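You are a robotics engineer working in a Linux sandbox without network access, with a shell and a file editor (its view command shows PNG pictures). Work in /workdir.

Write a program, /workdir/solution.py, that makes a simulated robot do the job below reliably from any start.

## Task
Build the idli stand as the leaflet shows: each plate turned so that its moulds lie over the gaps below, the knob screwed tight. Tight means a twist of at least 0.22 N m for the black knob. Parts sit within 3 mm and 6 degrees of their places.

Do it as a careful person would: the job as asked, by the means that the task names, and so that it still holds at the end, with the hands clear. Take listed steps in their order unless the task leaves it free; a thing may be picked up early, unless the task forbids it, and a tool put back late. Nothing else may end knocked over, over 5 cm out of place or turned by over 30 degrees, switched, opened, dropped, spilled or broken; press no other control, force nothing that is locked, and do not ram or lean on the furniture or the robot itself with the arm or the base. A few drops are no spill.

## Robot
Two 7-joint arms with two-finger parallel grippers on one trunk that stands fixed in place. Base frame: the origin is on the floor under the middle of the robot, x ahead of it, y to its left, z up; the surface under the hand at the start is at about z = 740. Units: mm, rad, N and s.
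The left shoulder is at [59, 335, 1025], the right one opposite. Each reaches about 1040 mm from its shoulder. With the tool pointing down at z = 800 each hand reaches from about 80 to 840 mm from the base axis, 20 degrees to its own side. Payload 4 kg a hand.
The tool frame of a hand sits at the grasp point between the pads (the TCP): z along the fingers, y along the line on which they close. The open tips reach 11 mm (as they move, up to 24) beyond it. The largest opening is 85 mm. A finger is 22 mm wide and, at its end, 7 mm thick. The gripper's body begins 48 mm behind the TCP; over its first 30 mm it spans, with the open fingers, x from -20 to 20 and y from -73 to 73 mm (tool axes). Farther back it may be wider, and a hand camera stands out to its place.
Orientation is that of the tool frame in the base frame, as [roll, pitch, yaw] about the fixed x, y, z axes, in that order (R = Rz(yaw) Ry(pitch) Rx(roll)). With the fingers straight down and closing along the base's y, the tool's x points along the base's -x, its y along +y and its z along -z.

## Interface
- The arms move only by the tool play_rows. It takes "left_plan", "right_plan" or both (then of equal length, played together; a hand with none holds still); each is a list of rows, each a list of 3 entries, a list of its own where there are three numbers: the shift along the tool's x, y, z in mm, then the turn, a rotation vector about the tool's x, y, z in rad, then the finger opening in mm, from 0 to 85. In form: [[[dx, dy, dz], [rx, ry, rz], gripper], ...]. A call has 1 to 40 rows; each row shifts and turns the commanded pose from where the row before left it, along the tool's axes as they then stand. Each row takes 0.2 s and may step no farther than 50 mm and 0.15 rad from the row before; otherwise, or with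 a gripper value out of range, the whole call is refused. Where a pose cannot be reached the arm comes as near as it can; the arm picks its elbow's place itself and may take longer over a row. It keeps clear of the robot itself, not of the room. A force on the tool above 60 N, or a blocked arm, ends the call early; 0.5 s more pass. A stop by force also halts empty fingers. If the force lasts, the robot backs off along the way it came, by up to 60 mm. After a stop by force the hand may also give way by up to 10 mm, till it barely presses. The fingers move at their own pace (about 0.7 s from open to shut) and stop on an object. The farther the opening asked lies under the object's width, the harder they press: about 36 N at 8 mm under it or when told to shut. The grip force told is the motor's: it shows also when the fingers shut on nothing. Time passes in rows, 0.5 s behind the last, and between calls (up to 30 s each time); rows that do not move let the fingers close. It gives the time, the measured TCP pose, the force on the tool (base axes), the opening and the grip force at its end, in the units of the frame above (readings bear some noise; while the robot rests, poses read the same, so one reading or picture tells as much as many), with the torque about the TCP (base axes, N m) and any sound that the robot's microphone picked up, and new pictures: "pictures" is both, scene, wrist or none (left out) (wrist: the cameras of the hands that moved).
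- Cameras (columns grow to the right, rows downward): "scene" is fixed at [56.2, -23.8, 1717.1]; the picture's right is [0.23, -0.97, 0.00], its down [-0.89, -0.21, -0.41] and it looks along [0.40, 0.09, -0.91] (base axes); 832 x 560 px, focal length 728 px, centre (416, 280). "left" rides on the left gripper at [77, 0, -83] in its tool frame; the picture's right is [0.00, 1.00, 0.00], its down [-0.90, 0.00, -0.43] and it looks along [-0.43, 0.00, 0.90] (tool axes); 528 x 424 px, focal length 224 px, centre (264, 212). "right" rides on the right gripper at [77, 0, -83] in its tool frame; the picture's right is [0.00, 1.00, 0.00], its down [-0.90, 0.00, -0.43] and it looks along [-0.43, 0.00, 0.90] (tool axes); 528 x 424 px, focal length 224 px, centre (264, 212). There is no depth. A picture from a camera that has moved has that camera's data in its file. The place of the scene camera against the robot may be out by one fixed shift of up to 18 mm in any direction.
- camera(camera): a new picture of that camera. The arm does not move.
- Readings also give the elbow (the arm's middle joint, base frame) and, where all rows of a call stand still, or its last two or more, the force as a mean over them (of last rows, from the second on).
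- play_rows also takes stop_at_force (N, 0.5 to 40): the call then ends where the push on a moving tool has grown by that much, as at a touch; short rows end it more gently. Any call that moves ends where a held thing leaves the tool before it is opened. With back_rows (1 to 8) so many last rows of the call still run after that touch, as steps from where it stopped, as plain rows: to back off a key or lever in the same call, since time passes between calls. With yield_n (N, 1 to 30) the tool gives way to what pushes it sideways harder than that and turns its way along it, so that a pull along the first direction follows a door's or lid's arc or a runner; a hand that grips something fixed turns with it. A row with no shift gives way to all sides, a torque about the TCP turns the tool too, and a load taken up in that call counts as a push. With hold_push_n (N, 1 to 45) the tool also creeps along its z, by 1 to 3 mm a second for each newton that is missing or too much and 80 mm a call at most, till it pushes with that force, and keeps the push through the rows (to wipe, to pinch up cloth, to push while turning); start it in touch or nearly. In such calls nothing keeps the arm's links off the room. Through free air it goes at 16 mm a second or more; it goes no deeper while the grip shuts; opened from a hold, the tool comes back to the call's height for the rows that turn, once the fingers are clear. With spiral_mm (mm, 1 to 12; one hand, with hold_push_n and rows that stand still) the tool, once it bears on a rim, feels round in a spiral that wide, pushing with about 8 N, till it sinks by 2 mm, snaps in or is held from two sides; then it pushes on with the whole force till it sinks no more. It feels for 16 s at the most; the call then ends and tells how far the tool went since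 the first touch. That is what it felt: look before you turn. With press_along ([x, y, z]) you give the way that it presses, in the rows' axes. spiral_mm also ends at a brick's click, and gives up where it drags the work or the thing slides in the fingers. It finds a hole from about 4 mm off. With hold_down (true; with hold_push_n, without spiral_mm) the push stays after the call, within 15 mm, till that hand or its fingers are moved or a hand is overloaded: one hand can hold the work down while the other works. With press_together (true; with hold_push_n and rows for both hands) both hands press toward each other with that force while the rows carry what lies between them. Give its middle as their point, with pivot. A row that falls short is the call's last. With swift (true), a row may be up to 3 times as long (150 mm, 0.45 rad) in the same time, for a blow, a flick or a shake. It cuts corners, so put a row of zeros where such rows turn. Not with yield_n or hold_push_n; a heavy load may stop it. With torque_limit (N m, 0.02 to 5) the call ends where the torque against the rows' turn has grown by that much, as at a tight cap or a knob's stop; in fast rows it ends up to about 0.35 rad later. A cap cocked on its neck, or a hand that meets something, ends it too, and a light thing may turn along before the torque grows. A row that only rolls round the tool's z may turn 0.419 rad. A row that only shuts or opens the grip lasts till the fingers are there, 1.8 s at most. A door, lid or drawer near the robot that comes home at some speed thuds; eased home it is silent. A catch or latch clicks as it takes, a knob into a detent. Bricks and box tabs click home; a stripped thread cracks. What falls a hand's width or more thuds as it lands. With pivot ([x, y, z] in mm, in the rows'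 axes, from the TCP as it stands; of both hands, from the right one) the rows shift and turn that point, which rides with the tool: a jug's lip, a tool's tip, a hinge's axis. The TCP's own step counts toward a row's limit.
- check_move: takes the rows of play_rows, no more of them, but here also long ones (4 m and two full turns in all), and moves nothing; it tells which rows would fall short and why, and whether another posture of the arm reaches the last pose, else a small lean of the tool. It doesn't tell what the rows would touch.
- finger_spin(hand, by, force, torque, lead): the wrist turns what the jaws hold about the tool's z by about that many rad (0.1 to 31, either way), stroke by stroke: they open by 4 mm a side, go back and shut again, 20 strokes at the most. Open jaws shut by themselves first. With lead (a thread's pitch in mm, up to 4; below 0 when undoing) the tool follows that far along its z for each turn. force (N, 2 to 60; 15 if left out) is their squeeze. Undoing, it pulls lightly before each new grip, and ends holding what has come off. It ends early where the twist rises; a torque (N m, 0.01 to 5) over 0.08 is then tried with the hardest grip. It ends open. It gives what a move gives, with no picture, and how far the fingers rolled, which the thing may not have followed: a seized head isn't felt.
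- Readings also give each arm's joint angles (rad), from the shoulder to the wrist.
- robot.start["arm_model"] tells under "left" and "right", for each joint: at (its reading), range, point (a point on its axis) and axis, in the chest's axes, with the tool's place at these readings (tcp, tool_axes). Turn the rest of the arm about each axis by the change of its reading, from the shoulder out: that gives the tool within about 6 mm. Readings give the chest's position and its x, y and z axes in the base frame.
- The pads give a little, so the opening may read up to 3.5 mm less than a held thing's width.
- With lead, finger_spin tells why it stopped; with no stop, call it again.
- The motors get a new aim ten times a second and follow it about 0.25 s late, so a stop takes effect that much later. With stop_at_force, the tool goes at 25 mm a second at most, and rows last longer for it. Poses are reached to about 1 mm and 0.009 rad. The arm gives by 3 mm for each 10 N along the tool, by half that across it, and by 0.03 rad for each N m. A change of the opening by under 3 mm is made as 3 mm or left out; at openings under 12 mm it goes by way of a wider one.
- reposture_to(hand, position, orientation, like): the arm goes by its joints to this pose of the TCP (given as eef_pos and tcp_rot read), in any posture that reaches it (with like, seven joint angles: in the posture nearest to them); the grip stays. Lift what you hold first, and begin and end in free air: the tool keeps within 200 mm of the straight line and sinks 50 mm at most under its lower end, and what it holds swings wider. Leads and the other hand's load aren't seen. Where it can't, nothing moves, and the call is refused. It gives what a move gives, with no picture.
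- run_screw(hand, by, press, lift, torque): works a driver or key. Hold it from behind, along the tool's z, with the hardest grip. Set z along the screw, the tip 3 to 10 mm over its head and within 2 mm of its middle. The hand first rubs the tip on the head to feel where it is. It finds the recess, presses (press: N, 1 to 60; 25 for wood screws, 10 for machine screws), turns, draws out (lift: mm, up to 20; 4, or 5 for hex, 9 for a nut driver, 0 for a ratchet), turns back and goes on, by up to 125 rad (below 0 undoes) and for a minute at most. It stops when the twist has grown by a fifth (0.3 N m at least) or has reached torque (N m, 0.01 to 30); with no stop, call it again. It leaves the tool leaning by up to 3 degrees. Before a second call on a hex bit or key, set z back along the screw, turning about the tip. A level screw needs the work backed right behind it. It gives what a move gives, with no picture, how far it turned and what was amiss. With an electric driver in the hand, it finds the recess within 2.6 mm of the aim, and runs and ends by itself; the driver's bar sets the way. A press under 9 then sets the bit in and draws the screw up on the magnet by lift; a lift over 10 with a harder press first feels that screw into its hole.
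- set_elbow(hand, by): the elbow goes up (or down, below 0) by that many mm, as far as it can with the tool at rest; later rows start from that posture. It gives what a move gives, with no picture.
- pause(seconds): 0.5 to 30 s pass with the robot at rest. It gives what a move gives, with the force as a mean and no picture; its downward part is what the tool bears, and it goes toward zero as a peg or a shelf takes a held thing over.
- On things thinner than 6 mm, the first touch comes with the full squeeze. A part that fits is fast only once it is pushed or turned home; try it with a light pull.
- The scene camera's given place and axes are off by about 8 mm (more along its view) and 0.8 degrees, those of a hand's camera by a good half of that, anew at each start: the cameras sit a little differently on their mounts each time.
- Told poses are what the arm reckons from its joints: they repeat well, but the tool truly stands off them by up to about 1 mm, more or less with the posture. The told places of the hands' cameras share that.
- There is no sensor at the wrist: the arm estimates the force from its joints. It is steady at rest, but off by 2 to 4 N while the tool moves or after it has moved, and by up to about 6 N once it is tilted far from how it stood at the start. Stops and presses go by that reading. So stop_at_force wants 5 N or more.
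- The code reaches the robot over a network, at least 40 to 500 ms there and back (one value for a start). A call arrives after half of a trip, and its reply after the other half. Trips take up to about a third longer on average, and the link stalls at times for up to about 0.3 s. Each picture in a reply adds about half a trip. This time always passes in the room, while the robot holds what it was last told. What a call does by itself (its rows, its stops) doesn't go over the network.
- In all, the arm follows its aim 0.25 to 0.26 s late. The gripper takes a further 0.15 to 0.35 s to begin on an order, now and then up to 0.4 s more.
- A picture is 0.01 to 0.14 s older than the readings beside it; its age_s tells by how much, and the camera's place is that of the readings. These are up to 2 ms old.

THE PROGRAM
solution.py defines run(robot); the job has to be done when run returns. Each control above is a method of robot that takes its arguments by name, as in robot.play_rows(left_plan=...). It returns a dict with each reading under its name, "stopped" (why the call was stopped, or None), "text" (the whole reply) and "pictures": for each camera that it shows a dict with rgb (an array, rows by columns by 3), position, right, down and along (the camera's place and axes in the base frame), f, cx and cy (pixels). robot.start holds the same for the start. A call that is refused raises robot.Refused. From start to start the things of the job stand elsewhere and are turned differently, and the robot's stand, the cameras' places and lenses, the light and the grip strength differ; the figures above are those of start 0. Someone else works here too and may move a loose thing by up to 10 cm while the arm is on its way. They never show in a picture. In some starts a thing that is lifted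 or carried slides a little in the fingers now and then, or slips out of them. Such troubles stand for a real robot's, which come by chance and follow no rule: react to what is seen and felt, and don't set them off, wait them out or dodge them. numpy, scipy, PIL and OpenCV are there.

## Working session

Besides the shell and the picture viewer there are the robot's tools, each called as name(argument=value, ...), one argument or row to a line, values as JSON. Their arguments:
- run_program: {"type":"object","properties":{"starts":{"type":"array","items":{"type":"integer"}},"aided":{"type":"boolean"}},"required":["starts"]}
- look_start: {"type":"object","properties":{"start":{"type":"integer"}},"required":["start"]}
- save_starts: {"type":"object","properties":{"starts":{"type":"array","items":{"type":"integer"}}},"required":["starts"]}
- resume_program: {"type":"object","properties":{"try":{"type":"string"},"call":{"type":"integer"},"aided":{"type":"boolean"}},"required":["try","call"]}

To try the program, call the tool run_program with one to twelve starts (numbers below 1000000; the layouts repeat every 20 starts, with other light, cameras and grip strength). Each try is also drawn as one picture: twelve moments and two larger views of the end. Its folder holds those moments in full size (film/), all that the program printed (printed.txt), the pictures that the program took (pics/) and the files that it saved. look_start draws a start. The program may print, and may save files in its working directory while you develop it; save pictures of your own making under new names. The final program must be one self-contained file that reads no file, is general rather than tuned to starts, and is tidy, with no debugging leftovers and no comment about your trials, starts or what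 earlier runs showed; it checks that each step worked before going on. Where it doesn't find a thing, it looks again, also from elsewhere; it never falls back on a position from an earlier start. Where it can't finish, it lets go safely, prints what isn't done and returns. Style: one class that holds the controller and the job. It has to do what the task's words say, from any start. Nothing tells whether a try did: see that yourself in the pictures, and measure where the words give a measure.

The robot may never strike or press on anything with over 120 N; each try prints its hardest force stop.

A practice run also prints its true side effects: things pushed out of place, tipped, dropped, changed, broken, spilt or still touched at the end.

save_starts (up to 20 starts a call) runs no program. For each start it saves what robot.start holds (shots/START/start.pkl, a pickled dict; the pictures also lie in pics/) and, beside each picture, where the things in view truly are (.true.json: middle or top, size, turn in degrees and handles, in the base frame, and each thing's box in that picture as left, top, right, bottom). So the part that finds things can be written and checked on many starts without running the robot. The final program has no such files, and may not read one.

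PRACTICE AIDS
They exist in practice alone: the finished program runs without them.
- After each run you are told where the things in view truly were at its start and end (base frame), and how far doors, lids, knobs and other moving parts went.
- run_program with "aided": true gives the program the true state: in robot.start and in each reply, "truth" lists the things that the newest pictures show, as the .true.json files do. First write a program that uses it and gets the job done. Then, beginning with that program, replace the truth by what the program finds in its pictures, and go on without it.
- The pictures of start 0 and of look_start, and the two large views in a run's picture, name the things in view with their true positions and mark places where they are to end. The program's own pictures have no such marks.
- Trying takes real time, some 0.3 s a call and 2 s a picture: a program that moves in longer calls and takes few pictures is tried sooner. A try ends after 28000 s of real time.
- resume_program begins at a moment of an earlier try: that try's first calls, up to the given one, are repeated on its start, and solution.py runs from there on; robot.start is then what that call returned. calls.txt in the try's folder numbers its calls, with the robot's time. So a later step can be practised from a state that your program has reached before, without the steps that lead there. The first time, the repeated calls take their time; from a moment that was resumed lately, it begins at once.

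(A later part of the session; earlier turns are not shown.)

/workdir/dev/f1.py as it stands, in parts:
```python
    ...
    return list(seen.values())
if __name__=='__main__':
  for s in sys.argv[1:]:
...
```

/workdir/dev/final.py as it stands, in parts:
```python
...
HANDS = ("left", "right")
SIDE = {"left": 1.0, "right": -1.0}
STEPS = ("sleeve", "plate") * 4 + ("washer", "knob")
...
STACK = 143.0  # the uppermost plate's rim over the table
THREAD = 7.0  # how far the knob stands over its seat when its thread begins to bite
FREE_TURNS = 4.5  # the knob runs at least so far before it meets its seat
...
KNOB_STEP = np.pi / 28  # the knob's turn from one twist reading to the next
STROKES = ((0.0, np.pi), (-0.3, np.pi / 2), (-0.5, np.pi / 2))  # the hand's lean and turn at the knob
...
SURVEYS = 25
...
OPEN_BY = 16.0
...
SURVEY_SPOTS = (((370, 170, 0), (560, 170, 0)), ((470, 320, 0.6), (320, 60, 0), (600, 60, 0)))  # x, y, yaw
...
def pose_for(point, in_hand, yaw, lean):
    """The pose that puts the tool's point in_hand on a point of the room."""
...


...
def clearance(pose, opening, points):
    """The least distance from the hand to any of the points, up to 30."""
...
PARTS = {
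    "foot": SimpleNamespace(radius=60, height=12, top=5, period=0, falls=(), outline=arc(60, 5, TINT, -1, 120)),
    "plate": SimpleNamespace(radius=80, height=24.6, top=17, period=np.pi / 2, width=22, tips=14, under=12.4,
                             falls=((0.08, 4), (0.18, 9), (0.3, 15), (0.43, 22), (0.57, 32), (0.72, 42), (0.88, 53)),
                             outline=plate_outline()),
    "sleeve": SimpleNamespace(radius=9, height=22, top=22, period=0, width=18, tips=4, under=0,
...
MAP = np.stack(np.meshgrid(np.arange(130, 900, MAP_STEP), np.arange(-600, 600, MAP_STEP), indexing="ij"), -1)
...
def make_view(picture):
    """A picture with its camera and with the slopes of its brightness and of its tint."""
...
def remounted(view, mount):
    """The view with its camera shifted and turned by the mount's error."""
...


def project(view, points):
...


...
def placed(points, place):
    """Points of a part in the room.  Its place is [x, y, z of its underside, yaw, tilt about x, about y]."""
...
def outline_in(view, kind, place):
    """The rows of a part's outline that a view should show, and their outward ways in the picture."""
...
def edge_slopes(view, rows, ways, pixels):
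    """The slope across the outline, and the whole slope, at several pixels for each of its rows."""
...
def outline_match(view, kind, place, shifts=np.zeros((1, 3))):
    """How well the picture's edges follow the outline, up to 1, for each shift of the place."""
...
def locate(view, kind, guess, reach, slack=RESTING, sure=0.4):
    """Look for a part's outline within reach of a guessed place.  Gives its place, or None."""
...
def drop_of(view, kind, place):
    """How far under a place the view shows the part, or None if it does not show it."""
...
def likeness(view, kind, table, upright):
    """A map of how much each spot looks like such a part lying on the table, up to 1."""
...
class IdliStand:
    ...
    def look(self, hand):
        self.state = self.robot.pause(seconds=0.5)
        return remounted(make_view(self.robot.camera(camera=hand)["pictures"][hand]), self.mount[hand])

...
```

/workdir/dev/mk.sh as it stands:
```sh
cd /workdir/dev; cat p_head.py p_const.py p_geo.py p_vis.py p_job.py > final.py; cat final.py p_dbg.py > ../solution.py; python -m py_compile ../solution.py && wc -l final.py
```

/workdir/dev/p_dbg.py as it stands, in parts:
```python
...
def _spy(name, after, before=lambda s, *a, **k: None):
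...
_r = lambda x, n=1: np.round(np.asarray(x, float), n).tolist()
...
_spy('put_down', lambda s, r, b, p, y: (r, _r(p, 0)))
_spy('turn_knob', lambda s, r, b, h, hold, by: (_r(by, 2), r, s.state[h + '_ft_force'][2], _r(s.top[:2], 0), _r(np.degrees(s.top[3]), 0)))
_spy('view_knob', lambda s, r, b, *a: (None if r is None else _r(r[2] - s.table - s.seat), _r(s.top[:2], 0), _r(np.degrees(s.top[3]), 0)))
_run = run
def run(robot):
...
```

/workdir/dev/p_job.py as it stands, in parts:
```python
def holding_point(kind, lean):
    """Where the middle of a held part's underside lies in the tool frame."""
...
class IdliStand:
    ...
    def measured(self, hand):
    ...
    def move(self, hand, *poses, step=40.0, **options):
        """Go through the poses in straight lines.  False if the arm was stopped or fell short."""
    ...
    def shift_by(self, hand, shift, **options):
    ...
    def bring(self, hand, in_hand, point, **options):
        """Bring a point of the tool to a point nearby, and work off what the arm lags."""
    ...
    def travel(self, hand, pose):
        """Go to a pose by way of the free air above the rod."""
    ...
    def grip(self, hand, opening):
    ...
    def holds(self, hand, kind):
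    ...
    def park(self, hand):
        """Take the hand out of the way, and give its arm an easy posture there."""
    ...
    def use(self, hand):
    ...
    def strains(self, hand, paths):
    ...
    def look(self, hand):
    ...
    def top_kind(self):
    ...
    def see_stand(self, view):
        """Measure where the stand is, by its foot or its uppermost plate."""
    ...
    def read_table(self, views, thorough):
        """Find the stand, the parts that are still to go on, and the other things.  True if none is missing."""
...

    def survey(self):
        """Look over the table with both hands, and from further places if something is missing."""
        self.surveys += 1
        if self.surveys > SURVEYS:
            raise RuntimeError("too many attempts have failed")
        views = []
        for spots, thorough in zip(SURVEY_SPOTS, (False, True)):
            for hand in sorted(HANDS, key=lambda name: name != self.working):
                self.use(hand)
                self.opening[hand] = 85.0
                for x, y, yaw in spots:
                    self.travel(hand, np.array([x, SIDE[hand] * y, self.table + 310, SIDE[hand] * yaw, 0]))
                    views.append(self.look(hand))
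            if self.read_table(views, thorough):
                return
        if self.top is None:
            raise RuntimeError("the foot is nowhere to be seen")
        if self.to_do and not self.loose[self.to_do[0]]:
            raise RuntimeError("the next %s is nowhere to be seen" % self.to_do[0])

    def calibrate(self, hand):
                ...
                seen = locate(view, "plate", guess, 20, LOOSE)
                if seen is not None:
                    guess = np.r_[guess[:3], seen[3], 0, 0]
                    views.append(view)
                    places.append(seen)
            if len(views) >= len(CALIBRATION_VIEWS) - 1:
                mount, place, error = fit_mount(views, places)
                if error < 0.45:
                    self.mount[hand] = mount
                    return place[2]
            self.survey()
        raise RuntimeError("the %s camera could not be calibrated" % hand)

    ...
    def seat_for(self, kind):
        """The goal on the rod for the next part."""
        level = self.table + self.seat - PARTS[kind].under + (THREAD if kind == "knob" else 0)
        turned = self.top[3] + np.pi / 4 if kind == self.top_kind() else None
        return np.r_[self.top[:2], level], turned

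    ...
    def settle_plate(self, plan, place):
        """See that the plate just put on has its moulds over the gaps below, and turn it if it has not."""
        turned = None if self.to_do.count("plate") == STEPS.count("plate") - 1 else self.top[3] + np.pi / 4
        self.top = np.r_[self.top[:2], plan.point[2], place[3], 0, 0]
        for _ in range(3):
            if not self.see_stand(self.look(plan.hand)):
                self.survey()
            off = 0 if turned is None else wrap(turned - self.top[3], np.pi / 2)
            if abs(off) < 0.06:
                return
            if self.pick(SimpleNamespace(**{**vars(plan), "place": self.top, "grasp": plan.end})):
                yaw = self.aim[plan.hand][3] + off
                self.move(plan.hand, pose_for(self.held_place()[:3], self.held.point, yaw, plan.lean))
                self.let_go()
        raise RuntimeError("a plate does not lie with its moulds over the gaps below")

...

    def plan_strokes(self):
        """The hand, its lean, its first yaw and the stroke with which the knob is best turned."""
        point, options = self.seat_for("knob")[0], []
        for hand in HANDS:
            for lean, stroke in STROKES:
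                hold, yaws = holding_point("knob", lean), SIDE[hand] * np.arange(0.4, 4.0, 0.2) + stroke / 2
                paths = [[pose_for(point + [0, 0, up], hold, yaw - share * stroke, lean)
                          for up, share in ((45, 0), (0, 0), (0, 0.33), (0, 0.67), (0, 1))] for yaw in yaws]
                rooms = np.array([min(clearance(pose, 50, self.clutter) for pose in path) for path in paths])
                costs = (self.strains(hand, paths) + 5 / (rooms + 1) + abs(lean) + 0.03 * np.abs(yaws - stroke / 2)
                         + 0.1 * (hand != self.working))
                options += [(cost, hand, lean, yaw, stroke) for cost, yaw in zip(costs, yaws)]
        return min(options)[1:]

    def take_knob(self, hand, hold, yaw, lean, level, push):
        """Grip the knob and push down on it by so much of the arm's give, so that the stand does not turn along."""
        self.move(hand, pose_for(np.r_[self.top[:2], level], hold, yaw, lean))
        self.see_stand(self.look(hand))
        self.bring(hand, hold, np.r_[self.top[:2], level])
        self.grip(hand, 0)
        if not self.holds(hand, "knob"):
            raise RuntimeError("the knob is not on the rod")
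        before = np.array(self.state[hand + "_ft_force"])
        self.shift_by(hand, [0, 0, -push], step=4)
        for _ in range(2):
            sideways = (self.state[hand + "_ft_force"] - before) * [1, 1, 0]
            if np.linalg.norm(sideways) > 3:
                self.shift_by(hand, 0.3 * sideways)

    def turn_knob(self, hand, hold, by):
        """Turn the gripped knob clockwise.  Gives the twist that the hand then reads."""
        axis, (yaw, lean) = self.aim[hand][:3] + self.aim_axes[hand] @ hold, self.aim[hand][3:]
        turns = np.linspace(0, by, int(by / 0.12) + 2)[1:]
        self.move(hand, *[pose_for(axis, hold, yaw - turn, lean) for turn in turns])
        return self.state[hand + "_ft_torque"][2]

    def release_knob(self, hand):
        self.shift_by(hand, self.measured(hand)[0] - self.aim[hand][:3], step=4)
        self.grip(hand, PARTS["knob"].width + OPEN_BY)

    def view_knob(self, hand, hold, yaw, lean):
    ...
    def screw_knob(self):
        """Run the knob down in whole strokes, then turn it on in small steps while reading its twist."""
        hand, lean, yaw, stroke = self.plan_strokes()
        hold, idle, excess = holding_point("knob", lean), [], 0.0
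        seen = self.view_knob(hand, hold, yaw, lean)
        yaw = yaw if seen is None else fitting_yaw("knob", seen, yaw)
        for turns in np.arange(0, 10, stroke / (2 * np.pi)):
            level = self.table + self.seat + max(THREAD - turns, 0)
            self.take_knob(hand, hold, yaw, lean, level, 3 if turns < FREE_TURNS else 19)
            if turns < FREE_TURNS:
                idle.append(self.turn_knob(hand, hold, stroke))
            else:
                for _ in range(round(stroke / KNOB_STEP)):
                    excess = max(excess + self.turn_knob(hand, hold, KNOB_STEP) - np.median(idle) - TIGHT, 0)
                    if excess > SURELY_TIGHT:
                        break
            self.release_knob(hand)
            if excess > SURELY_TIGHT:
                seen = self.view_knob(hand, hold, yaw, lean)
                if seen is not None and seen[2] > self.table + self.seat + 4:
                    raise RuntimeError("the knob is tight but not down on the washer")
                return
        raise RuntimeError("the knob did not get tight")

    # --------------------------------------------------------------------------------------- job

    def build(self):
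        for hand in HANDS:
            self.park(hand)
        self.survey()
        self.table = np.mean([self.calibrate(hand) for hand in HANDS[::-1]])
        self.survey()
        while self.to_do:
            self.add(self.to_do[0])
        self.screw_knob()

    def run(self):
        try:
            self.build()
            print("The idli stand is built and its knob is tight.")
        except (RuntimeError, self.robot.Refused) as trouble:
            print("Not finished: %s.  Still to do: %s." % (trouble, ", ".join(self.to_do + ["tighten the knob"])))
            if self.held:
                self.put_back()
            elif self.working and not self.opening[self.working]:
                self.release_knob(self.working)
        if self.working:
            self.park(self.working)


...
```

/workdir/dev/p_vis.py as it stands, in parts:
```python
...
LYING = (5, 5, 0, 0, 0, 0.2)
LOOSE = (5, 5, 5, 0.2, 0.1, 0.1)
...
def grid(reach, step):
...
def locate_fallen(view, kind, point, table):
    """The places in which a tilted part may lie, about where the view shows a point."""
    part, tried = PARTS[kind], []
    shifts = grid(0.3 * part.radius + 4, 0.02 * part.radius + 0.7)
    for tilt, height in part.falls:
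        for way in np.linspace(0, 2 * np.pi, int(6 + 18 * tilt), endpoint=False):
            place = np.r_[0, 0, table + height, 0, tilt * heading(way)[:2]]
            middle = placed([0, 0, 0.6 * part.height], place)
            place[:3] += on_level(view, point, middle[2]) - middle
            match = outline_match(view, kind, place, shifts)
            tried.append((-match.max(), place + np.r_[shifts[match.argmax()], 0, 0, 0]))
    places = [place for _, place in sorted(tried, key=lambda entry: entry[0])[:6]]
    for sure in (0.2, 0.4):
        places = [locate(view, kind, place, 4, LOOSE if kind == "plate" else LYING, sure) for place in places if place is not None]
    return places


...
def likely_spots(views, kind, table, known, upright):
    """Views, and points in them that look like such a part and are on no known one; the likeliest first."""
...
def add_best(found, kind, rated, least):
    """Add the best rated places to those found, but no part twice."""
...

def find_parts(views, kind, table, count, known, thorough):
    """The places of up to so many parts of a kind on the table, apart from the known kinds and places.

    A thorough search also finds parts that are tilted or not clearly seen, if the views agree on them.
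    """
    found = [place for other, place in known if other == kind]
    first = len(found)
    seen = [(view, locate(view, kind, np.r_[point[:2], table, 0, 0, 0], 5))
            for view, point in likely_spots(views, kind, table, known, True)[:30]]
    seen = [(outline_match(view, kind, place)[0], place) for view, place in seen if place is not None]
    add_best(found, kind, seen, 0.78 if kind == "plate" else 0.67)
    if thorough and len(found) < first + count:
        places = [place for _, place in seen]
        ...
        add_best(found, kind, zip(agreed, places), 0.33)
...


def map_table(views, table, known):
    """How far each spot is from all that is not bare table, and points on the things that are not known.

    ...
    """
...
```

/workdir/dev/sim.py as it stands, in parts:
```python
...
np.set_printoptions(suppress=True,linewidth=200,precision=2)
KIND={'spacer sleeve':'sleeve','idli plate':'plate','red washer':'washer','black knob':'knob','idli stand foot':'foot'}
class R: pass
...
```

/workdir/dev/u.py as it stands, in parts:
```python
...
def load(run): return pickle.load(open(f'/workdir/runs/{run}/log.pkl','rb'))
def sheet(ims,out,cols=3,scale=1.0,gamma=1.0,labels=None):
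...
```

```bash
cd /workdir/dev && cp p_job.py old/p_job_015.py && cp p_const.py old/p_const_015.py && python - <<'E'
s=open('p_job.py').read()
a=s.index("    def plan_strokes(self):"); b=s.index("    # --------------------------------------------------------------------------------------- job")
new='''    def plan_strokes(self):
        """The hand, its lean, its first yaw and the stroke with which the knob is best turned."""
        point, options = self.seat_for("knob")[0], []
        for hand in HANDS:
            for lean, stroke in STROKES:
                hold, yaws = holding_point("knob", lean), SIDE[hand] * np.arange(0.4, 4.0, 0.2) + stroke / 2
                paths = [[pose_for(point + [0, 0, up], hold, yaw - share * stroke, lean)
                          for up, share in ((45, 0), (0, 0), (0, 0.33), (0, 0.67), (0, 1))] for yaw in yaws]
                rooms = np.array([min(clearance(pose, 50, self.clutter) for pose in path) for path in paths])
                costs = (self.strains(hand, paths) + 5 / (rooms + 1) + abs(lean) + 0.03 * np.abs(yaws - stroke / 2)
                         + 0.1 * (hand != self.working))
                options += [SimpleNamespace(cost=cost, hand=hand, lean=lean, yaw=yaw, stroke=stroke, hold=hold,
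                                            aside=np.zeros(2)) for cost, yaw in zip(costs, yaws)]
        return min(options, key=lambda option: option.cost)

    def open_round_knob(self, plan, height):
        """Bring the open hand to the start of a stroke, for a knob so high over its seat."""
        point = np.r_[self.top[:2] + plan.aside, self.table + self.seat + height]
        self.move(plan.hand, pose_for(point, plan.hold, plan.yaw, plan.lean))
        before = self.top[:2]
        self.see_stand(self.look(plan.hand))
        # A hand that turns beside the rod's axis walks the stand along, by twice its error each half turn.
        plan.aside = np.clip(plan.aside - (self.top[:2] - before) / 2, -3, 3)
        self.bring(plan.hand, plan.hold, np.r_[self.top[:2] + plan.aside, point[2]])

    def take_knob(self, plan, height, push):
        """Grip the knob and push down on it by so much of the arm's give, so that the stand does not turn along."""
        hand = plan.hand
        self.open_round_knob(plan, height)
        self.grip(hand, 0)
        if not self.holds(hand, "knob"):
            raise RuntimeError("the knob is not on the rod")
        before = np.array(self.state[hand + "_ft_force"])
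        self.shift_by(hand, [0, 0, -push], step=4)
        for _ in range(2):
            sideways = (self.state[hand + "_ft_force"] - before) * [1, 1, 0]
            if np.linalg.norm(sideways) > 3:
                self.shift_by(hand, 0.3 * sideways)

    def turn_knob(self, plan, by):
        """Turn the hand clockwise about the knob.  Gives the twist that it then reads."""
        aim = self.aim[plan.hand]
        axis, turns = aim[:3] + self.aim_axes[plan.hand] @ plan.hold, np.linspace(0, by, int(by / 0.12) + 2)[1:]
        self.move(plan.hand, *[pose_for(axis, plan.hold, aim[3] - turn, aim[4]) for turn in turns])
        return self.state[plan.hand + "_ft_torque"][2]

    def release_knob(self, hand):
        self.shift_by(hand, self.measured(hand)[0] - self.aim[hand][:3], step=4)
        self.grip(hand, PARTS["knob"].width + OPEN_BY)

    def view_knob(self, plan):
        """Hover over the knob and look at it and the stand.  Gives its height over its seat, or None."""
        for _ in range(3):
            before = self.top
            self.use(plan.hand)
            self.opening[plan.hand] = PARTS["knob"].width + OPEN_BY
            self.travel(plan.hand, pose_for(self.seat_for("knob")[0] + [0, 0, 45], plan.hold, plan.yaw, plan.lean))
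            view = self.look(plan.hand)
            if not self.see_stand(view):
                self.survey()
            elif np.linalg.norm((self.top - before)[:2]) < 10:
                drop = drop_of(view, "knob", np.r_[self.top[:2], self.table + self.seat, 0, 0, 0])
                return None if drop is None else -drop
        raise RuntimeError("the stand is not seen")

    def tighten_knob(self, plan):
        """Turn the knob on in small steps till it is firm, or the grip has long done its most.  Gives the twist."""
        steps, most, strained = round(plan.stroke / KNOB_STEP), 0.0, 0.0
        self.open_round_knob(plan, 0)
        zero = np.mean([self.turn_knob(plan, KNOB_STEP) for _ in range(steps)])
        for _ in np.arange(0, 10 * np.pi, plan.stroke):
            self.take_knob(plan, 0, 19)
            twists = []
            while len(twists) < steps and most < FIRM:
                twists.append(self.turn_knob(plan, KNOB_STEP) - zero)
                most = max(most, sum(twists[-READINGS:]) / READINGS)
            self.release_knob(plan.hand)
            strained += plan.stroke * (np.mean(twists) > TIGHT / 2)
            if most >= FIRM or strained > 3.9 * np.pi:
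                break
        return most

    def screw_knob(self):
        """Run the knob down to its seat in whole strokes, and tighten it."""
        plan = self.plan_strokes()
        self.view_knob(plan)
        for turns in np.arange(0, THREAD, plan.stroke / (2 * np.pi)):
            self.take_knob(plan, THREAD - turns, 3)
            self.turn_knob(plan, plan.stroke)
            self.release_knob(plan.hand)
        twist = self.tighten_knob(plan)
        height = self.view_knob(plan)
        if twist < TIGHT:
            raise RuntimeError("the knob takes a twist of only %.2f N m" % twist)
        if height is not None and height > 4:
            raise RuntimeError("the knob is tight but not down on the washer")
        return twist

'''
s=s[:a]+new+s[b:]
s=s.replace("turned = self.top[3] + np.pi / 4 if kind == self.top_kind() else None","turned = self.top[3] + PLATE_TURN if kind == self.top_kind() else None")
s=s.replace("== STEPS.count(\"plate\") - 1 else self.top[3] + np.pi / 4","== STEPS.count(\"plate\") - 1 else self.top[3] + PLATE_TURN")
s=s.replace('''        self.screw_knob()

''','''        return self.screw_knob()

''')
s=s.replace('''            self.build()
            print("The idli stand is built and its knob is tight.")''','''            print("The idli stand is built and its knob is tight, at about %.2f N m." % self.build())''')
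s=s.replace('''    def build(self):
''','''    def build(self):
        """Do the job.  Gives the twist with which the knob was tightened."""
''')
open('p_job.py','w').write(s)
c=open('p_const.py').read()
a=c.index("THREAD ="); b=c.index("KNOB_STEP")
c=c[:a]+'''PLATE_TURN = np.radians(46)  # from plate to plate; tightening the knob drags each back by a degree or two
THREAD = 6.0  # the turns, and the mm, that the knob runs from where its thread bites to its seat
TIGHT = 0.22  # the least twist of the knob, in N m
FIRM = 0.35  # the twist that is aimed at
READINGS = 6  # twist readings are noisy: so many are averaged
'''+c[b:]
open('p_const.py','w').write(c)
d=open('p_dbg.py').read()
a=d.index("_spy('turn_knob'"); b=d.index("_run = run")
d=d[:a]+'''_spy('turn_knob', lambda s, r, b, p, by: (_r(by, 2), r, s.state[p.hand + '_ft_force'][2], _r(s.top[:2], 1), _r(np.degrees(s.top[3]), 0), _r(p.aside)))
_spy('view_knob', lambda s, r, b, *a: (r, _r(s.top[:2], 0), _r(np.degrees(s.top[3]), 0)))
'''+d[b:]
open('p_dbg.py','w').write(d)
E
sh mk.sh; grep -n "SURELY\|FREE_TURNS" final.py; cat x_drop.py; cat ../runs/015_start13/notes.txt | grep -v turn_knob | grep -n "False\|pecks [1-9]" | cut -c1-150
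```

```text
1152 final.py

# ---- practice harness: lets parts fall on their way to see how they land
def _build(self):
    rng = np.random.default_rng(int(abs(self.state['left_eef_pos'][0]) * 10))
    for hand in HANDS: self.park(hand)
    self.survey()
    self.table = np.mean([self.calibrate(hand) for hand in HANDS[::-1]])
    self.survey()
    n = int(rng.integers(0, 3))
    for _ in range(2 * n + 1):
        self.add(self.to_do[0])
    for kind in ['knob', 'washer'] + ['sleeve'] * (3 - n) + ['plate']:
        plan = self.plan(kind, self.loose[kind], [(np.r_[self.top[:2], self.table + ROD], None)])
        if plan is None or not self.pick(plan): continue
        self.rise(plan.hand)
        a = self.aim[plan.hand]; b = pose_for(np.r_[self.top[:2], self.table + ROD + 25], self.held.point, plan.end, plan.lean)
        share = rng.uniform(0.45, 0.9) if kind == 'plate' else rng.uniform(0, 0.8)
        self.move(plan.hand, a + share * (b - a))
        at = self.held_place()[:3]
        self.let_go(); self.robot.pause(seconds=2)
        self.look(plan.hand)
        print('drop', kind, n, at.round(), self.top[:2].round())
    for spots in SURVEY_SPOTS:
        for hand in HANDS:
            self.use(hand); self.opening[hand] = 85.0
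            for x, y, yaw in spots:
                self.travel(hand, np.array([x, SIDE[hand] * y, self.table + 310, SIDE[hand] * yaw, 0])); self.look(hand)
    print('mounts', {h: m.tolist() for h, m in self.mount.items()}, self.table)
IdliStand.build = _build
1:18 read_table False True [440.0, 16.0] {'plate': [[325.0, 231.0], [337.0, -192.0], [542.0, 186.0], [540.0, -197.0]], 'knob': [[339.0, -48.0]], 'wash
4:74 read_table False True [441.0, 25.0] {'plate': [[321.0, 233.0], [538.0, 187.0], [341.0, -187.0], [543.0, -193.0]], 'knob': [[342.0, -41.0]], 'wash
35:283 thread True sleeve 0.2 pecks 1
42:334 put_down False [587.0, -39.0, 741.0]
43:348 read_table False True [442.0, 22.0] {'plate': [], 'knob': [[342.0, -42.0]], 'washer': [[591.0, -38.0]], 'sleeve': []}
```

```bash
cd /workdir/dev && cat > notes.py <<'E'
# one-screen summary of runs
import sys,glob,re,numpy as np
for d in sorted(glob.glob('/workdir/runs/%s*'%sys.argv[1]),key=lambda d:int(d.split('start')[1])):
    try: N=open(d+'/notes.txt').read().splitlines()
    except Exception: print(d,'no notes'); continue
    w=[l.split() for l in N]
    pecks=[(x[3][:2],int(x[-1])) for x in w if x[1]=='thread']
    print(d.split('/')[-1],N[-1][:130])
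    print('  pecks',[p for k,p in pecks],'seat',[float(x[4]) for x in w if x[1]=='thread'],'settle',[x[2] for x in w if x[1]=='settle_plate'],'surveys',sum(x[1]=='read_table' for x in w),'aside',sum(x[1]=='put_down' for x in w))
    for l,x in zip(N,w):
        if (x[1] in('pick','check_hold','thread','put_down') and x[2]=='False') or (x[1]=='read_table' and x[3]=='False'): print('   !',l[:170])
    vk=[l.split('view_knob')[1] for l in N if 'view_knob' in l]
    sm=[x for x in w if x[1]=='turn_knob' and float(x[2])<1]
    print('  knob',vk,'small steps',len(sm),'aside',sm[-1][-2:] if sm else '')
E
python notes.py 015
```

```text
015_start1 724 The idli stand is built and its knob is tight.
  pecks [0, 0, 2, 2, 0, 0, 0, 0, 0, 0] seat [-1.2, -0.8, -1.2, -0.8, -1.1, -0.7, -0.0, -1.0, -1.2, -1.3] settle ['0.0', '0.1', '-0.3', '0.2'] surveys 4 aside 4
   ! 80 pick False sleeve right [299.0, -54.0] 0.61 [-1.34, 0.61] -0.6 18.3 
   ! 396 put_down False [557.0, 209.0, 741.0]
  knob [' 5.5 [418.0, 0.0] 33.0', ' -0.0 [449.0, 0.0] 5.0'] small steps 95 aside ['0.0]', '6.0']
015_start7 837 The idli stand is built and its knob is tight.
  pecks [0, 0, 0, 0, 0, 0, 0, 0, 0, 1] seat [-0.5, -0.8, -0.3, -0.7, -0.8, -1.2, -0.9, -0.9, -0.0, -2.0] settle ['0.0', '-0.2', '-0.3', '0.1'] surveys 2 aside 1
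  knob [' 4.5 [459.0, 15.0] -34.0', ' -3.0 [492.0, 46.0] -276.0'] small steps 259 aside ['44.0]', '-268.0']
015_start11 785 The idli stand is built and its knob is tight.
  pecks [0, 4, 0, 0, 5, 0, 2, 0, 0, 0] seat [-2.4, -2.3, -2.3, -1.7, 0.5, 0.9, 0.3, 0.9, -0.1, 0.2] settle ['0.0', '-0.2', '-0.4', '-0.1'] surveys 4 aside 0
   ! 18 read_table False False [659.0, -11.0] {'plate': [[446.0, -241.0], [414.0, 272.0], [647.0, 184.0]], 'knob': [[510.0, -13.0]], 'washer': [[496.0, 73.0]], 'sleeve': [[469
   ! 96 read_table False False [660.0, -9.0] {'plate': [[447.0, -240.0], [411.0, 273.0], [644.0, 184.0]], 'knob': [[509.0, -14.0]], 'washer': [[493.0, 74.0]], 'sleeve': [[466.
  knob [' 6.0 [658.0, -10.0] -34.0', ' -0.5 [660.0, -9.0] -51.0'] small steps 94 aside ['-8.0]', '-43.0']
015_start13 631 The idli stand is built and its knob is tight.
  pecks [0, 0, 0, 0, 0, 0, 1, 0, 0, 0] seat [-1.7, -1.0, -0.7, -1.4, -1.2, -1.1, 0.2, -0.2, -0.4, -2.4] settle ['0.0', '-0.2', '-0.1', '-0.2'] surveys 3 aside 1
   ! 334 put_down False [587.0, -39.0, 741.0]
  knob [' 5.0 [441.0, 23.0] -33.0', ' -1.0 [441.0, 26.0] -41.0'] small steps 90 aside ['25.0]', '-40.0']
015_start18 663 The idli stand is built and its knob is tight.
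  pecks [0, 0, 0, 0, 0, 0, 0, 0, 0, 0] seat [-1.8, 0.3, -0.3, 0.2, 0.2, 0.4, 0.5, -1.0, -1.7, -1.6] settle ['0.0', '0.1', '0.2', '0.2'] surveys 4 aside 1
   ! 18 read_table False False [624.0, -68.0] {'plate': [[425.0, 261.0], [653.0, 272.0]], 'knob': [[404.0, -38.0]], 'washer': [[607.0, 110.0]], 'sleeve': [[522.0, 83.0], [350.
   ! 96 read_table False False [619.0, -68.0] {'plate': [[427.0, 262.0], [656.0, 273.0], [427.0, -211.0]], 'knob': [[405.0, -37.0]], 'washer': [[609.0, 111.0]], 'sleeve': [[52
  knob [' 6.5 [620.0, -75.0] -11.0', ' -0.5 [629.0, -75.0] -26.0'] small steps 96 aside ['-74.0]', '-20.0']
015_start19 786 The idli stand is built and its knob is tight.
  pecks [0, 0, 0, 0, 0, 0, 0, 0, 0, 0] seat [-0.2, 0.2, -0.3, 0.3, -0.9, -2.1, -0.7, -0.8, -1.4, -0.9] settle ['0.0', '0.3', '0.2', '-0.3'] surveys 8 aside 2
   ! 18 read_table False False [458.0, 3.0] {'plate': [[527.0, 216.0], [334.0, 275.0]], 'knob': [[358.0, 32.0]], 'washer': [[257.0, -50.0]], 'sleeve': [[326.0, 105.0], [349.0,
   ! 38 read_table True False [458.0, 3.0] {'plate': [[527.0, 216.0], [334.0, 275.0], [554.0, -199.0]], 'knob': [[358.0, 32.0]], 'washer': [[259.0, -55.0]], 'sleeve': [[579.0,
   ! 74 read_table False False [458.0, 3.0] {'plate': [[526.0, 216.0], [334.0, 274.0]], 'knob': [[358.0, 32.0]], 'washer': [[257.0, -50.0]], 'sleeve': [[326.0, 105.0], [349.0,
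   ! 94 read_table True False [458.0, 3.0] {'plate': [[526.0, 216.0], [334.0, 274.0], [554.0, -199.0]], 'knob': [[358.0, 32.0]], 'washer': [[259.0, -55.0]], 'sleeve': [[581.0,
   ! 128 read_table False False [458.0, 3.0] {'plate': [[334.0, 274.0], [527.0, 216.0]], 'knob': [[358.0, 32.0]], 'washer': [[257.0, -50.0]], 'sleeve': [[326.0, 105.0], [349.0
   ! 148 read_table True False [458.0, 3.0] {'plate': [[334.0, 274.0], [527.0, 216.0], [543.0, -207.0]], 'knob': [[358.0, 32.0]], 'washer': [[259.0, -55.0]], 'sleeve': [[581.0
   ! 404 pick False plate left [523.0, 212.0] 0.0 [1.99, 0.0] 1.95 30.0 
  knob [' 6.5 [454.0, -0.0] -46.0', ' 0.5 [455.0, 3.0] -56.0'] small steps 98 aside ['2.0]', '-54.0']
```

```bash
cd /workdir/dev && cat f1.py | head -40; cat > s1.py <<'E'
import sys; from u import *
import final as F
np.set_printoptions(suppress=True,linewidth=200,precision=2)
def pic(r):
    k,p=list(r['pictures'].items())[0]; p=dict(p); p['rgb']=cv2.imdecode(np.frombuffer(p['rgb'],np.uint8),1); return k,p
def mounts(run):
    M={}
    for l in open(f'/workdir/runs/{run}/notes.txt'):
        w=l.split()
        if w[1]=='calibrate': M[w[2]]=(int(w[0]),np.array(eval(l[l.index('['):])))
    return M
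def survey_views(run,lo,hi):
    L=load(run); M=mounts(run); out=[]
    for i,(n,k,r,fr) in enumerate(L):
        if n=='camera' and 'survey' in fr and lo<=i<=hi:
            h,p=pic(r); m=M[h][1] if i>M[h][0] else np.zeros(6)
            out.append((i,h,F.remounted(F.make_view(p),m),r.get('truth') or []))
    return out
if __name__=='__main__':
    V=survey_views(sys.argv[1],int(sys.argv[2]),int(sys.argv[3]))
    T={}
    for i,h,v,tr in V:
        for t in tr:
            if 'idli plate' in t['name']: T[tuple(t['centre'][:2])]=t
    for i,h,v,tr in V:
        sc=F.likeness(v,'plate',740,True); s=''
        for c,t in T.items():
            near=np.linalg.norm(F.MAP-c,axis=-1)<15
            if sc[near].max()<=0: continue
            p=F.locate(v,'plate',np.r_[F.MAP[near][sc[near].argmax()],740,0,0,0],5,sure=0)
            s+=' | %s like %.2f match %s'%(np.array(c,int),sc[near].max(),None if p is None else round(F.outline_match(v,'plate',p)[0],2))
        print(i,h,s)
    sheet([v.rgb.astype(np.uint8) for i,h,v,tr in V][:6],'o.png',3,1.0,1.0,[f'{i} {h}' for i,h,v,tr in V])
E
python s1.py 015_start19 0 38; python s1.py 015_start19 120 150
```

```text
exec(open('h1.py').read().split("H=[")[0])
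import ast,os
DBG=[]; _ab=add_best
def add_best(found,kind,rated,least):
    rated=sorted(rated,key=lambda e:-e[0]); n=len(found); F=list(found); _ab(found,kind,rated,least); 
    for r,p in rated:
        ap=all(np.linalg.norm((p-o)[:2])>0.6*PARTS[kind].radius+12 for o in F); DBG.append((kind,least,r,p,ap))
        if ap: F.append(p)

def survey_views(run,last=10):
    N=open(f'../runs/{run}/notes.txt').read().split('\n'); m=[l for l in N if ' mounts ' in l]
    M=ast.literal_eval(m[0].split(' mounts ')[1].split('}')[0]+'}') if m else dict(left=[0]*6,right=[0]*6)
    P=[p for p in pics(run) if p['cam']!='scene']
    return P,M
def truths(P):
    seen={}
    for p in P:
        for t in p['truth']:
            if t['name'] in KIND: seen[(t['name'],tuple(np.round(np.array(t['centre'])/4)))]=t
    return list(seen.values())
if __name__=='__main__':
  for s in sys.argv[1:]:
    P,M=survey_views(s)
    P=P[-10:] if s[:3]=='013' else [p for p in P if p['i']>173 and 'survey' in p['fr']][:4]
    V=[remounted(make_view(p),np.array(M[p['cam']],float)) for p in P]; T=truths(P)
    foot=[t for t in T if 'foot' in t['name']][0]; on=[t for t in T if np.linalg.norm(np.subtract(t['centre'],foot['centre'])[:2])<6 and t is not foot]
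    pl=[t for t in on if 'plate' in t['name']]
    known=[('plate',np.r_[foot['centre'][:2],max(t['centre'][2] for t in pl)-12,0,0,0])] if pl else [('foot',np.r_[foot['centre'][:2],740,0,0,0])]
    print(s)
    for kind,n in (('plate',4),('knob',1),('washer',1),('sleeve',4)):
        n-=sum(KIND[t['name']]==kind for t in on); DBG.clear(); t0=time.time()
        F=find_parts(V,kind,740.7,n,known,True); known+=[(kind,p) for p in F]
        print(' ',kind,n,'%.0fs'%(time.time()-t0),[(t['centre'],t['tilt']) for t in T if KIND[t['name']]==kind and t not in on])
        for k,u,m,p,ap in DBG:
            if ap and m>u-.2: print('     ',u,'%.2f'%m,placed([0,0,PARTS[kind].height/2],p).round(),'tilt %.0f'%np.degrees(np.linalg.norm(p[4:])))
7 left  | [329 270] like 0.93 match 0.8
10 left  | [522 212] like 0.92 match 0.82
15 right  | [ 334 -198] like 0.85 match 0.44
18 right  | [ 550 -200] like 0.86 match 0.46
21 right  | [ 550 -200] like 0.84 match 0.46
24 right  | [329 270] like 0.82 match 0.39 | [ 334 -198] like 0.82 match 0.39
27 right  | [522 212] like 0.91 match 0.45 | [ 550 -200] like 0.84 match 0.46
32 left  | [522 212] like 0.91 match 0.77
35 left  | [329 270] like 0.88 match 0.72 | [ 334 -198] like 0.91 match 0.77
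38 left  | [522 212] like 0.93 match 0.77 | [ 550 -200] like 0.93 match 0.79
120 right  | [ 550 -200] like 0.87 match 0.48
125 left  | [329 270] like 0.92 match 0.81
128 left  | [522 212] like 0.93 match 0.81
131 left  | [522 212] like 0.91 match 0.78
134 left  | [329 270] like 0.88 match 0.71 | [ 334 -198] like 0.90 match 0.77
137 left  | [522 212] like 0.92 match 0.79 | [ 550 -200] like 0.93 match 0.77
142 right  | [ 550 -200] like 0.84 match 0.46
145 right  | [329 270] like 0.83 match 0.42 | [ 334 -198] like 0.82 match 0.38
148 right  | [522 212] like 0.90 match 0.47 | [ 550 -200] like 0.86 match 0.46
```

View /workdir/dev/o.png

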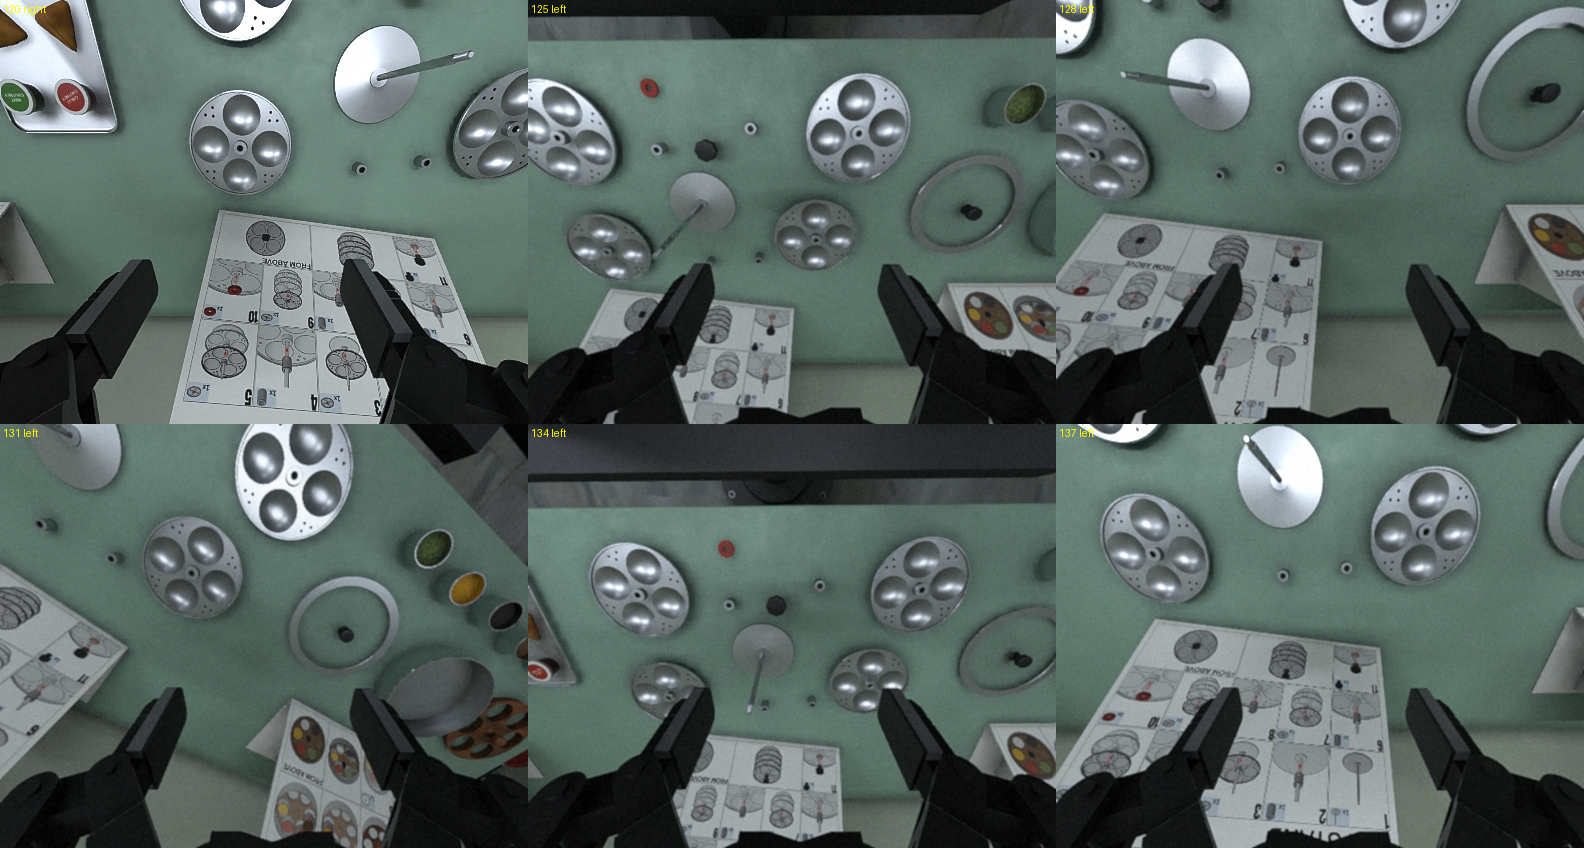

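```bash
cd /workdir/dev && grep calibrate ../runs/015_start19/notes.txt; cat > s2.py <<'E'
from s1 import *
def draw(v,kind,p,w=70,s=6):
    rows,ways=F.outline_in(v,kind,p); px=F.project(v,F.placed(rows[:,:3],p))
    a,wh=F.edge_slopes(v,rows,ways,px[None]); ag=(a*np.abs(a)/(wh**2+1))[0]
    x,y=np.round(F.project(v,p[:3]+[0,0,10])).astype(int)
    im=cv2.copyMakeBorder(v.rgb.astype(np.uint8),300,300,300,300,0)[y-w+300:y+w+300,x-w+300:x+w+300]
    im=cv2.resize(im,None,fx=s,fy=s,interpolation=cv2.INTER_CUBIC)
    for q,g in zip((px+.5-[x-w,y-w])*s-.5,ag): cv2.circle(im,tuple(int(round(t)) for t in q),2,(0,255,0) if g>0.5 else (255,0,0),-1)
    return im,rows,ag
if __name__=='__main__':
    V=survey_views('015_start19',120,128); ims=[]
    for (i,h,v,tr),c in ((V[0],(550,-200)),(V[2],(522,212))):
        p=F.locate(v,'plate',np.r_[c,740,0,0,0],12,sure=0); im,rows,ag=draw(v,'plate',p); ims.append(im)
        print(h,p,v.f,ag[:120].mean(),ag[120:280].mean(),ag[280:].mean())
    sheet(ims,'o.png',2)
E
python s2.py
```

```text
167 calibrate right 741.8 [6.44545, 1.31498, 15.72341, 0.0026, 0.00344, 0.0008]
189 calibrate left 740.6 [-1.91557, -3.1272, 3.83685, 0.00519, -0.00379, -0.00147]
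right [ 544.03 -206.41  740.     -0.08    0.      0.  ] 223.8 0.496938853082963 0.6304695486197346 0.4056922194610726
left [526.61 216.24 740.     0.02   0.     0.  ] 223.8 0.7650739781757614 0.9098706439922564 0.8012698437067002
```

View /workdir/dev/o.png

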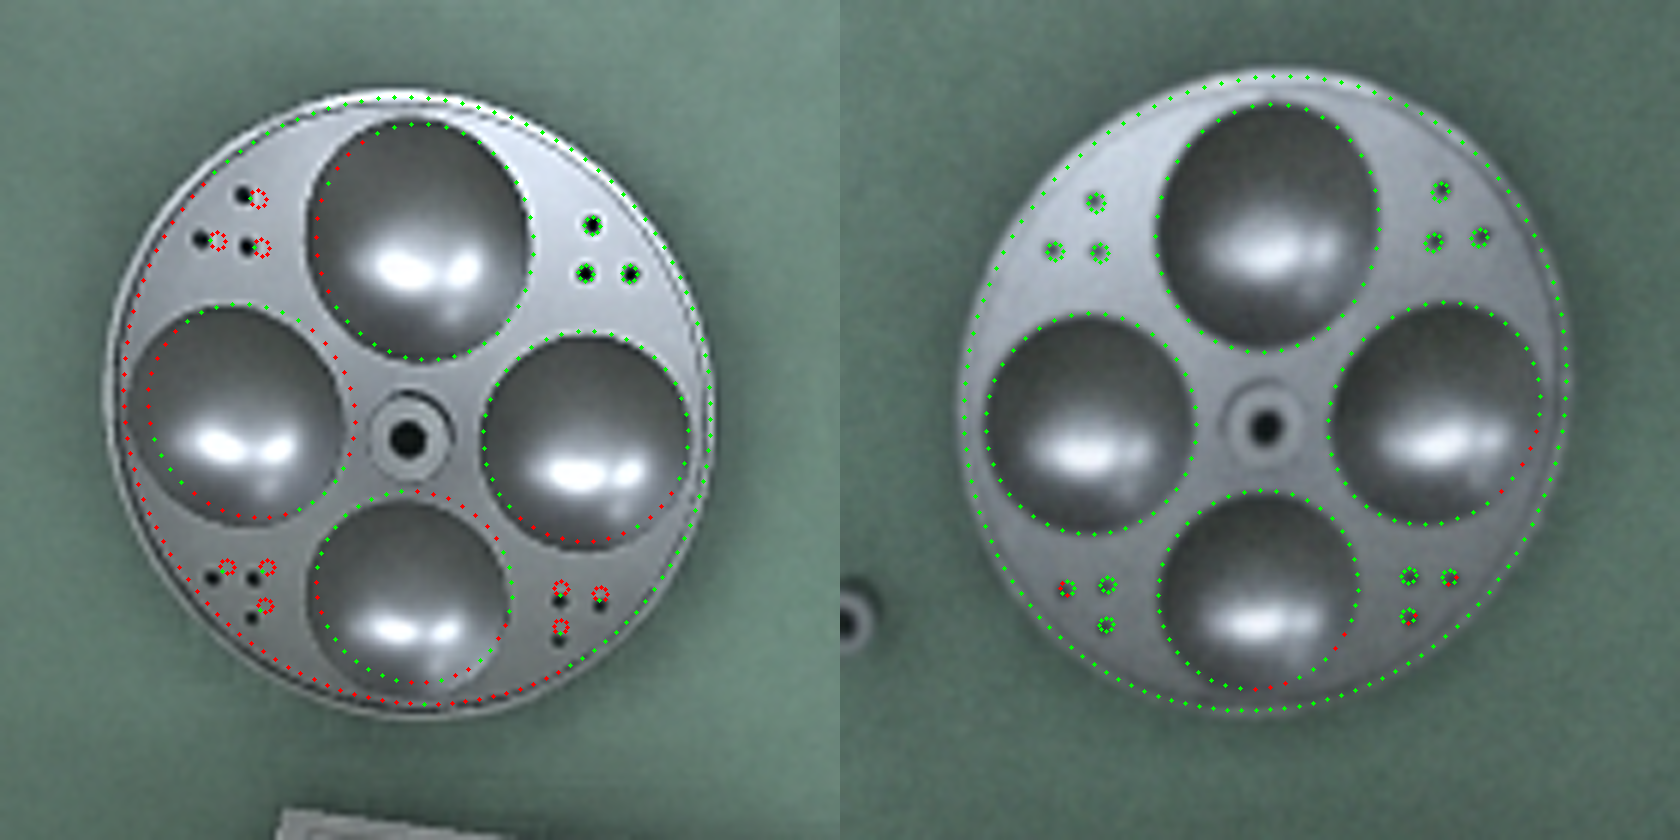

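```bash
cd /workdir/dev && python - <<'E'
v=open('p_vis.py').read()
old=v[v.index("def find_parts("):v.index("def map_table(")]
new='''def upright_parts(views, kind, table, known, most):
    """Places at which one of the views shows such a part standing on the table, each with its match."""
    seen = [(view, locate(view, kind, np.r_[point[:2], table, 0, 0, 0], 5))
            for view, point in likely_spots(views, kind, table, known, True)[:most]]
    return [(outline_match(view, kind, place)[0], place) for view, place in seen if place is not None]


def find_parts(views, kind, table, count, known, thorough):
    """The places of up to so many parts of a kind on the table, apart from the known kinds and places.

    A thorough search also finds parts that are tilted or not clearly seen, if the views agree on them.
    """
    found = [place for other, place in known if other == kind]
    first = len(found)
    seen = upright_parts(views, kind, table, known, 30)
    add_best(found, kind, seen, 0.78 if kind == "plate" else 0.67)
    if thorough and len(found) < first + count:
        places = [place for _, place in seen]
        for view, point in likely_spots(views, kind, table, known + [(kind, place) for place in found], False)[:12]:
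            places += [place for place in locate_fallen(view, kind, point, table) if place is not None]
        agreed = [np.mean([outline_match(view, kind, place, grid(2, 1)).max() for view in views]) for place in places]
        add_best(found, kind, zip(agreed, places), 0.33)
        add_best(found, kind, seen, 0.6)
    return found[first:first + count]


def rough_mount(views, table):
    """The mount's error along a camera's view, judged by the size in which it shows the plates."""
    def match(mount):
        seen = upright_parts([remounted(view, mount) for view in views], "plate", table, [], 3)
        return sum(rating for rating, _ in seen)

    return max(np.outer(sorted(np.arange(-28, 29, 4), key=abs), np.eye(6)[2]), key=match)


'''
v=v.replace(old,new)
v=v.replace('''        places = [locate(view, kind, place, 4, LOOSE if kind == "plate" else LYING, sure) for place in places if place is not None]
''','''        places = [locate(view, kind, place, 4, slack, sure) for place in places if place is not None]
''').replace('''    part, tried = PARTS[kind], []
''','''    part, slack, tried = PARTS[kind], LOOSE if kind == "plate" else LYING, []
''')
open('p_vis.py','w').write(v)
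s=open('p_job.py').read()
old=s[s.index("    def survey(self):"):s.index("            if self.read_table(views, thorough):")]
new='''    def overview(self, hand, spots):
        """Views of the table from high over the spots."""
        self.use(hand)
        self.opening[hand] = 85.0
        views = []
        for x, y, yaw in spots:
            self.travel(hand, np.array([x, SIDE[hand] * y, self.table + 310, SIDE[hand] * yaw, 0]))
            views.append(self.look(hand))
        return views

    def survey(self):
        """Look over the table with both hands, and from further places if something is missing."""
        self.surveys += 1
        if self.surveys > SURVEYS:
            raise RuntimeError("too many attempts have failed")
        views = []
        for spots, thorough in zip(SURVEY_SPOTS, (False, True)):
            for hand in sorted(HANDS, key=lambda name: name != self.working):
                views += self.overview(hand, spots)
'''
s=s.replace(old,new)
s=s.replace("self.mount[hand] = mount\n","self.mount[hand] = self.mount[hand] + mount\n")
s=s.replace('''            self.park(hand)
        self.survey()
''','''            self.park(hand)
        for hand in HANDS:
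            self.mount[hand] = rough_mount(self.overview(hand, SURVEY_SPOTS[0]), self.table)
        self.survey()
''')
open('p_job.py','w').write(s)
E
sh mk.sh; grep -h "calibrate\| mount" ../runs/01[125]*/notes.txt | cut -c1-120 | head -70; nproc
```

```text
1175 final.py
37 calibrate right 741.6 [1.89575, 4.36741, 4.84196, -0.00237, -0.00418, -0.00134]
59 calibrate left 741.0 [-1.70333, -2.63795, -4.92287, -0.00074, -0.00543, 0.00599]
59 calibrate right 742.4 [3.11811, 2.07146, -2.06294, -0.00179, -0.00249, -0.00581]
81 calibrate left 740.3 [-1.68307, -2.14074, -1.12474, 0.0007, 0.00524, 0.00112]
37 calibrate right 742.0 [0.9211, 2.94539, -4.44758, -0.00483, 0.00799, 0.00526]
59 calibrate left 740.6 [5.84595, 1.91598, -6.66198, 0.00916, -0.00709, -0.01159]
59 calibrate right 741.8 [-4.09454, 0.40683, -4.70902, 0.00875, 0.00116, -0.00361]
81 calibrate left 740.4 [1.88737, 2.48951, 1.9795, -0.00074, -0.00312, 0.00359]
167 calibrate right 741.8 [6.44545, 1.31498, 15.72341, 0.0026, 0.00344, 0.0008]
189 calibrate left 740.6 [-1.91557, -3.1272, 3.83685, 0.00519, -0.00379, -0.00147]
37 calibrate right 740.7 [4.15336, 0.41519, -3.23145, 0.00403, -0.0066, 0.00914]
59 calibrate left 741.2 [0.34723, -2.38899, -1.32662, -0.00676, -0.00228, -0.00571]
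2
```

save_starts(
  starts=[1000,1001,1002,1003,1004,1005,1006,1007,1008,1009,1010,1011,1012,1013,1014,1015,1016,1017,1018,1019],
)

```text
shots/1000: start.pkl, pics/000_scene.true.json, pics/000_right.true.json, pics/000_left.true.json
shots/1001: start.pkl, pics/000_scene.true.json, pics/000_right.true.json, pics/000_left.true.json
shots/1002: start.pkl, pics/000_scene.true.json, pics/000_right.true.json, pics/000_left.true.json
shots/1003: start.pkl, pics/000_scene.true.json, pics/000_right.true.json, pics/000_left.true.json
shots/1004: start.pkl, pics/000_scene.true.json, pics/000_right.true.json, pics/000_left.true.json
shots/1005: start.pkl, pics/000_scene.true.json, pics/000_right.true.json, pics/000_left.true.json
shots/1006: start.pkl, pics/000_scene.true.json, pics/000_right.true.json, pics/000_left.true.json
shots/1007: start.pkl, pics/000_scene.true.json, pics/000_right.true.json, pics/000_left.true.json
shots/1008: start.pkl, pics/000_scene.true.json, pics/000_right.true.json, pics/000_left.true.json
shots/1009: start.pkl, pics/000_scene.true.json, pics/000_right.true.json, pics/000_left.true.json
shots/1010: start.pkl, pics/000_scene.true.json, pics/000_right.true.json, pics/000_left.true.json
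shots/1011: start.pkl, pics/000_scene.true.json, pics/000_right.true.json, pics/000_left.true.json
shots/1012: start.pkl, pics/000_scene.true.json, pics/000_right.true.json, pics/000_left.true.json
shots/1013: start.pkl, pics/000_scene.true.json, pics/000_right.true.json, pics/000_left.true.json
shots/1014: start.pkl, pics/000_scene.true.json, pics/000_right.true.json, pics/000_left.true.json
shots/1015: start.pkl, pics/000_scene.true.json, pics/000_right.true.json, pics/000_left.true.json
shots/1016: start.pkl, pics/000_scene.true.json, pics/000_right.true.json, pics/000_left.true.json
shots/1017: start.pkl, pics/000_scene.true.json, pics/000_right.true.json, pics/000_left.true.json
shots/1018: start.pkl, pics/000_scene.true.json, pics/000_right.true.json, pics/000_left.true.json
shots/1019: start.pkl, pics/000_scene.true.json, pics/000_right.true.json, pics/000_left.true.json
```

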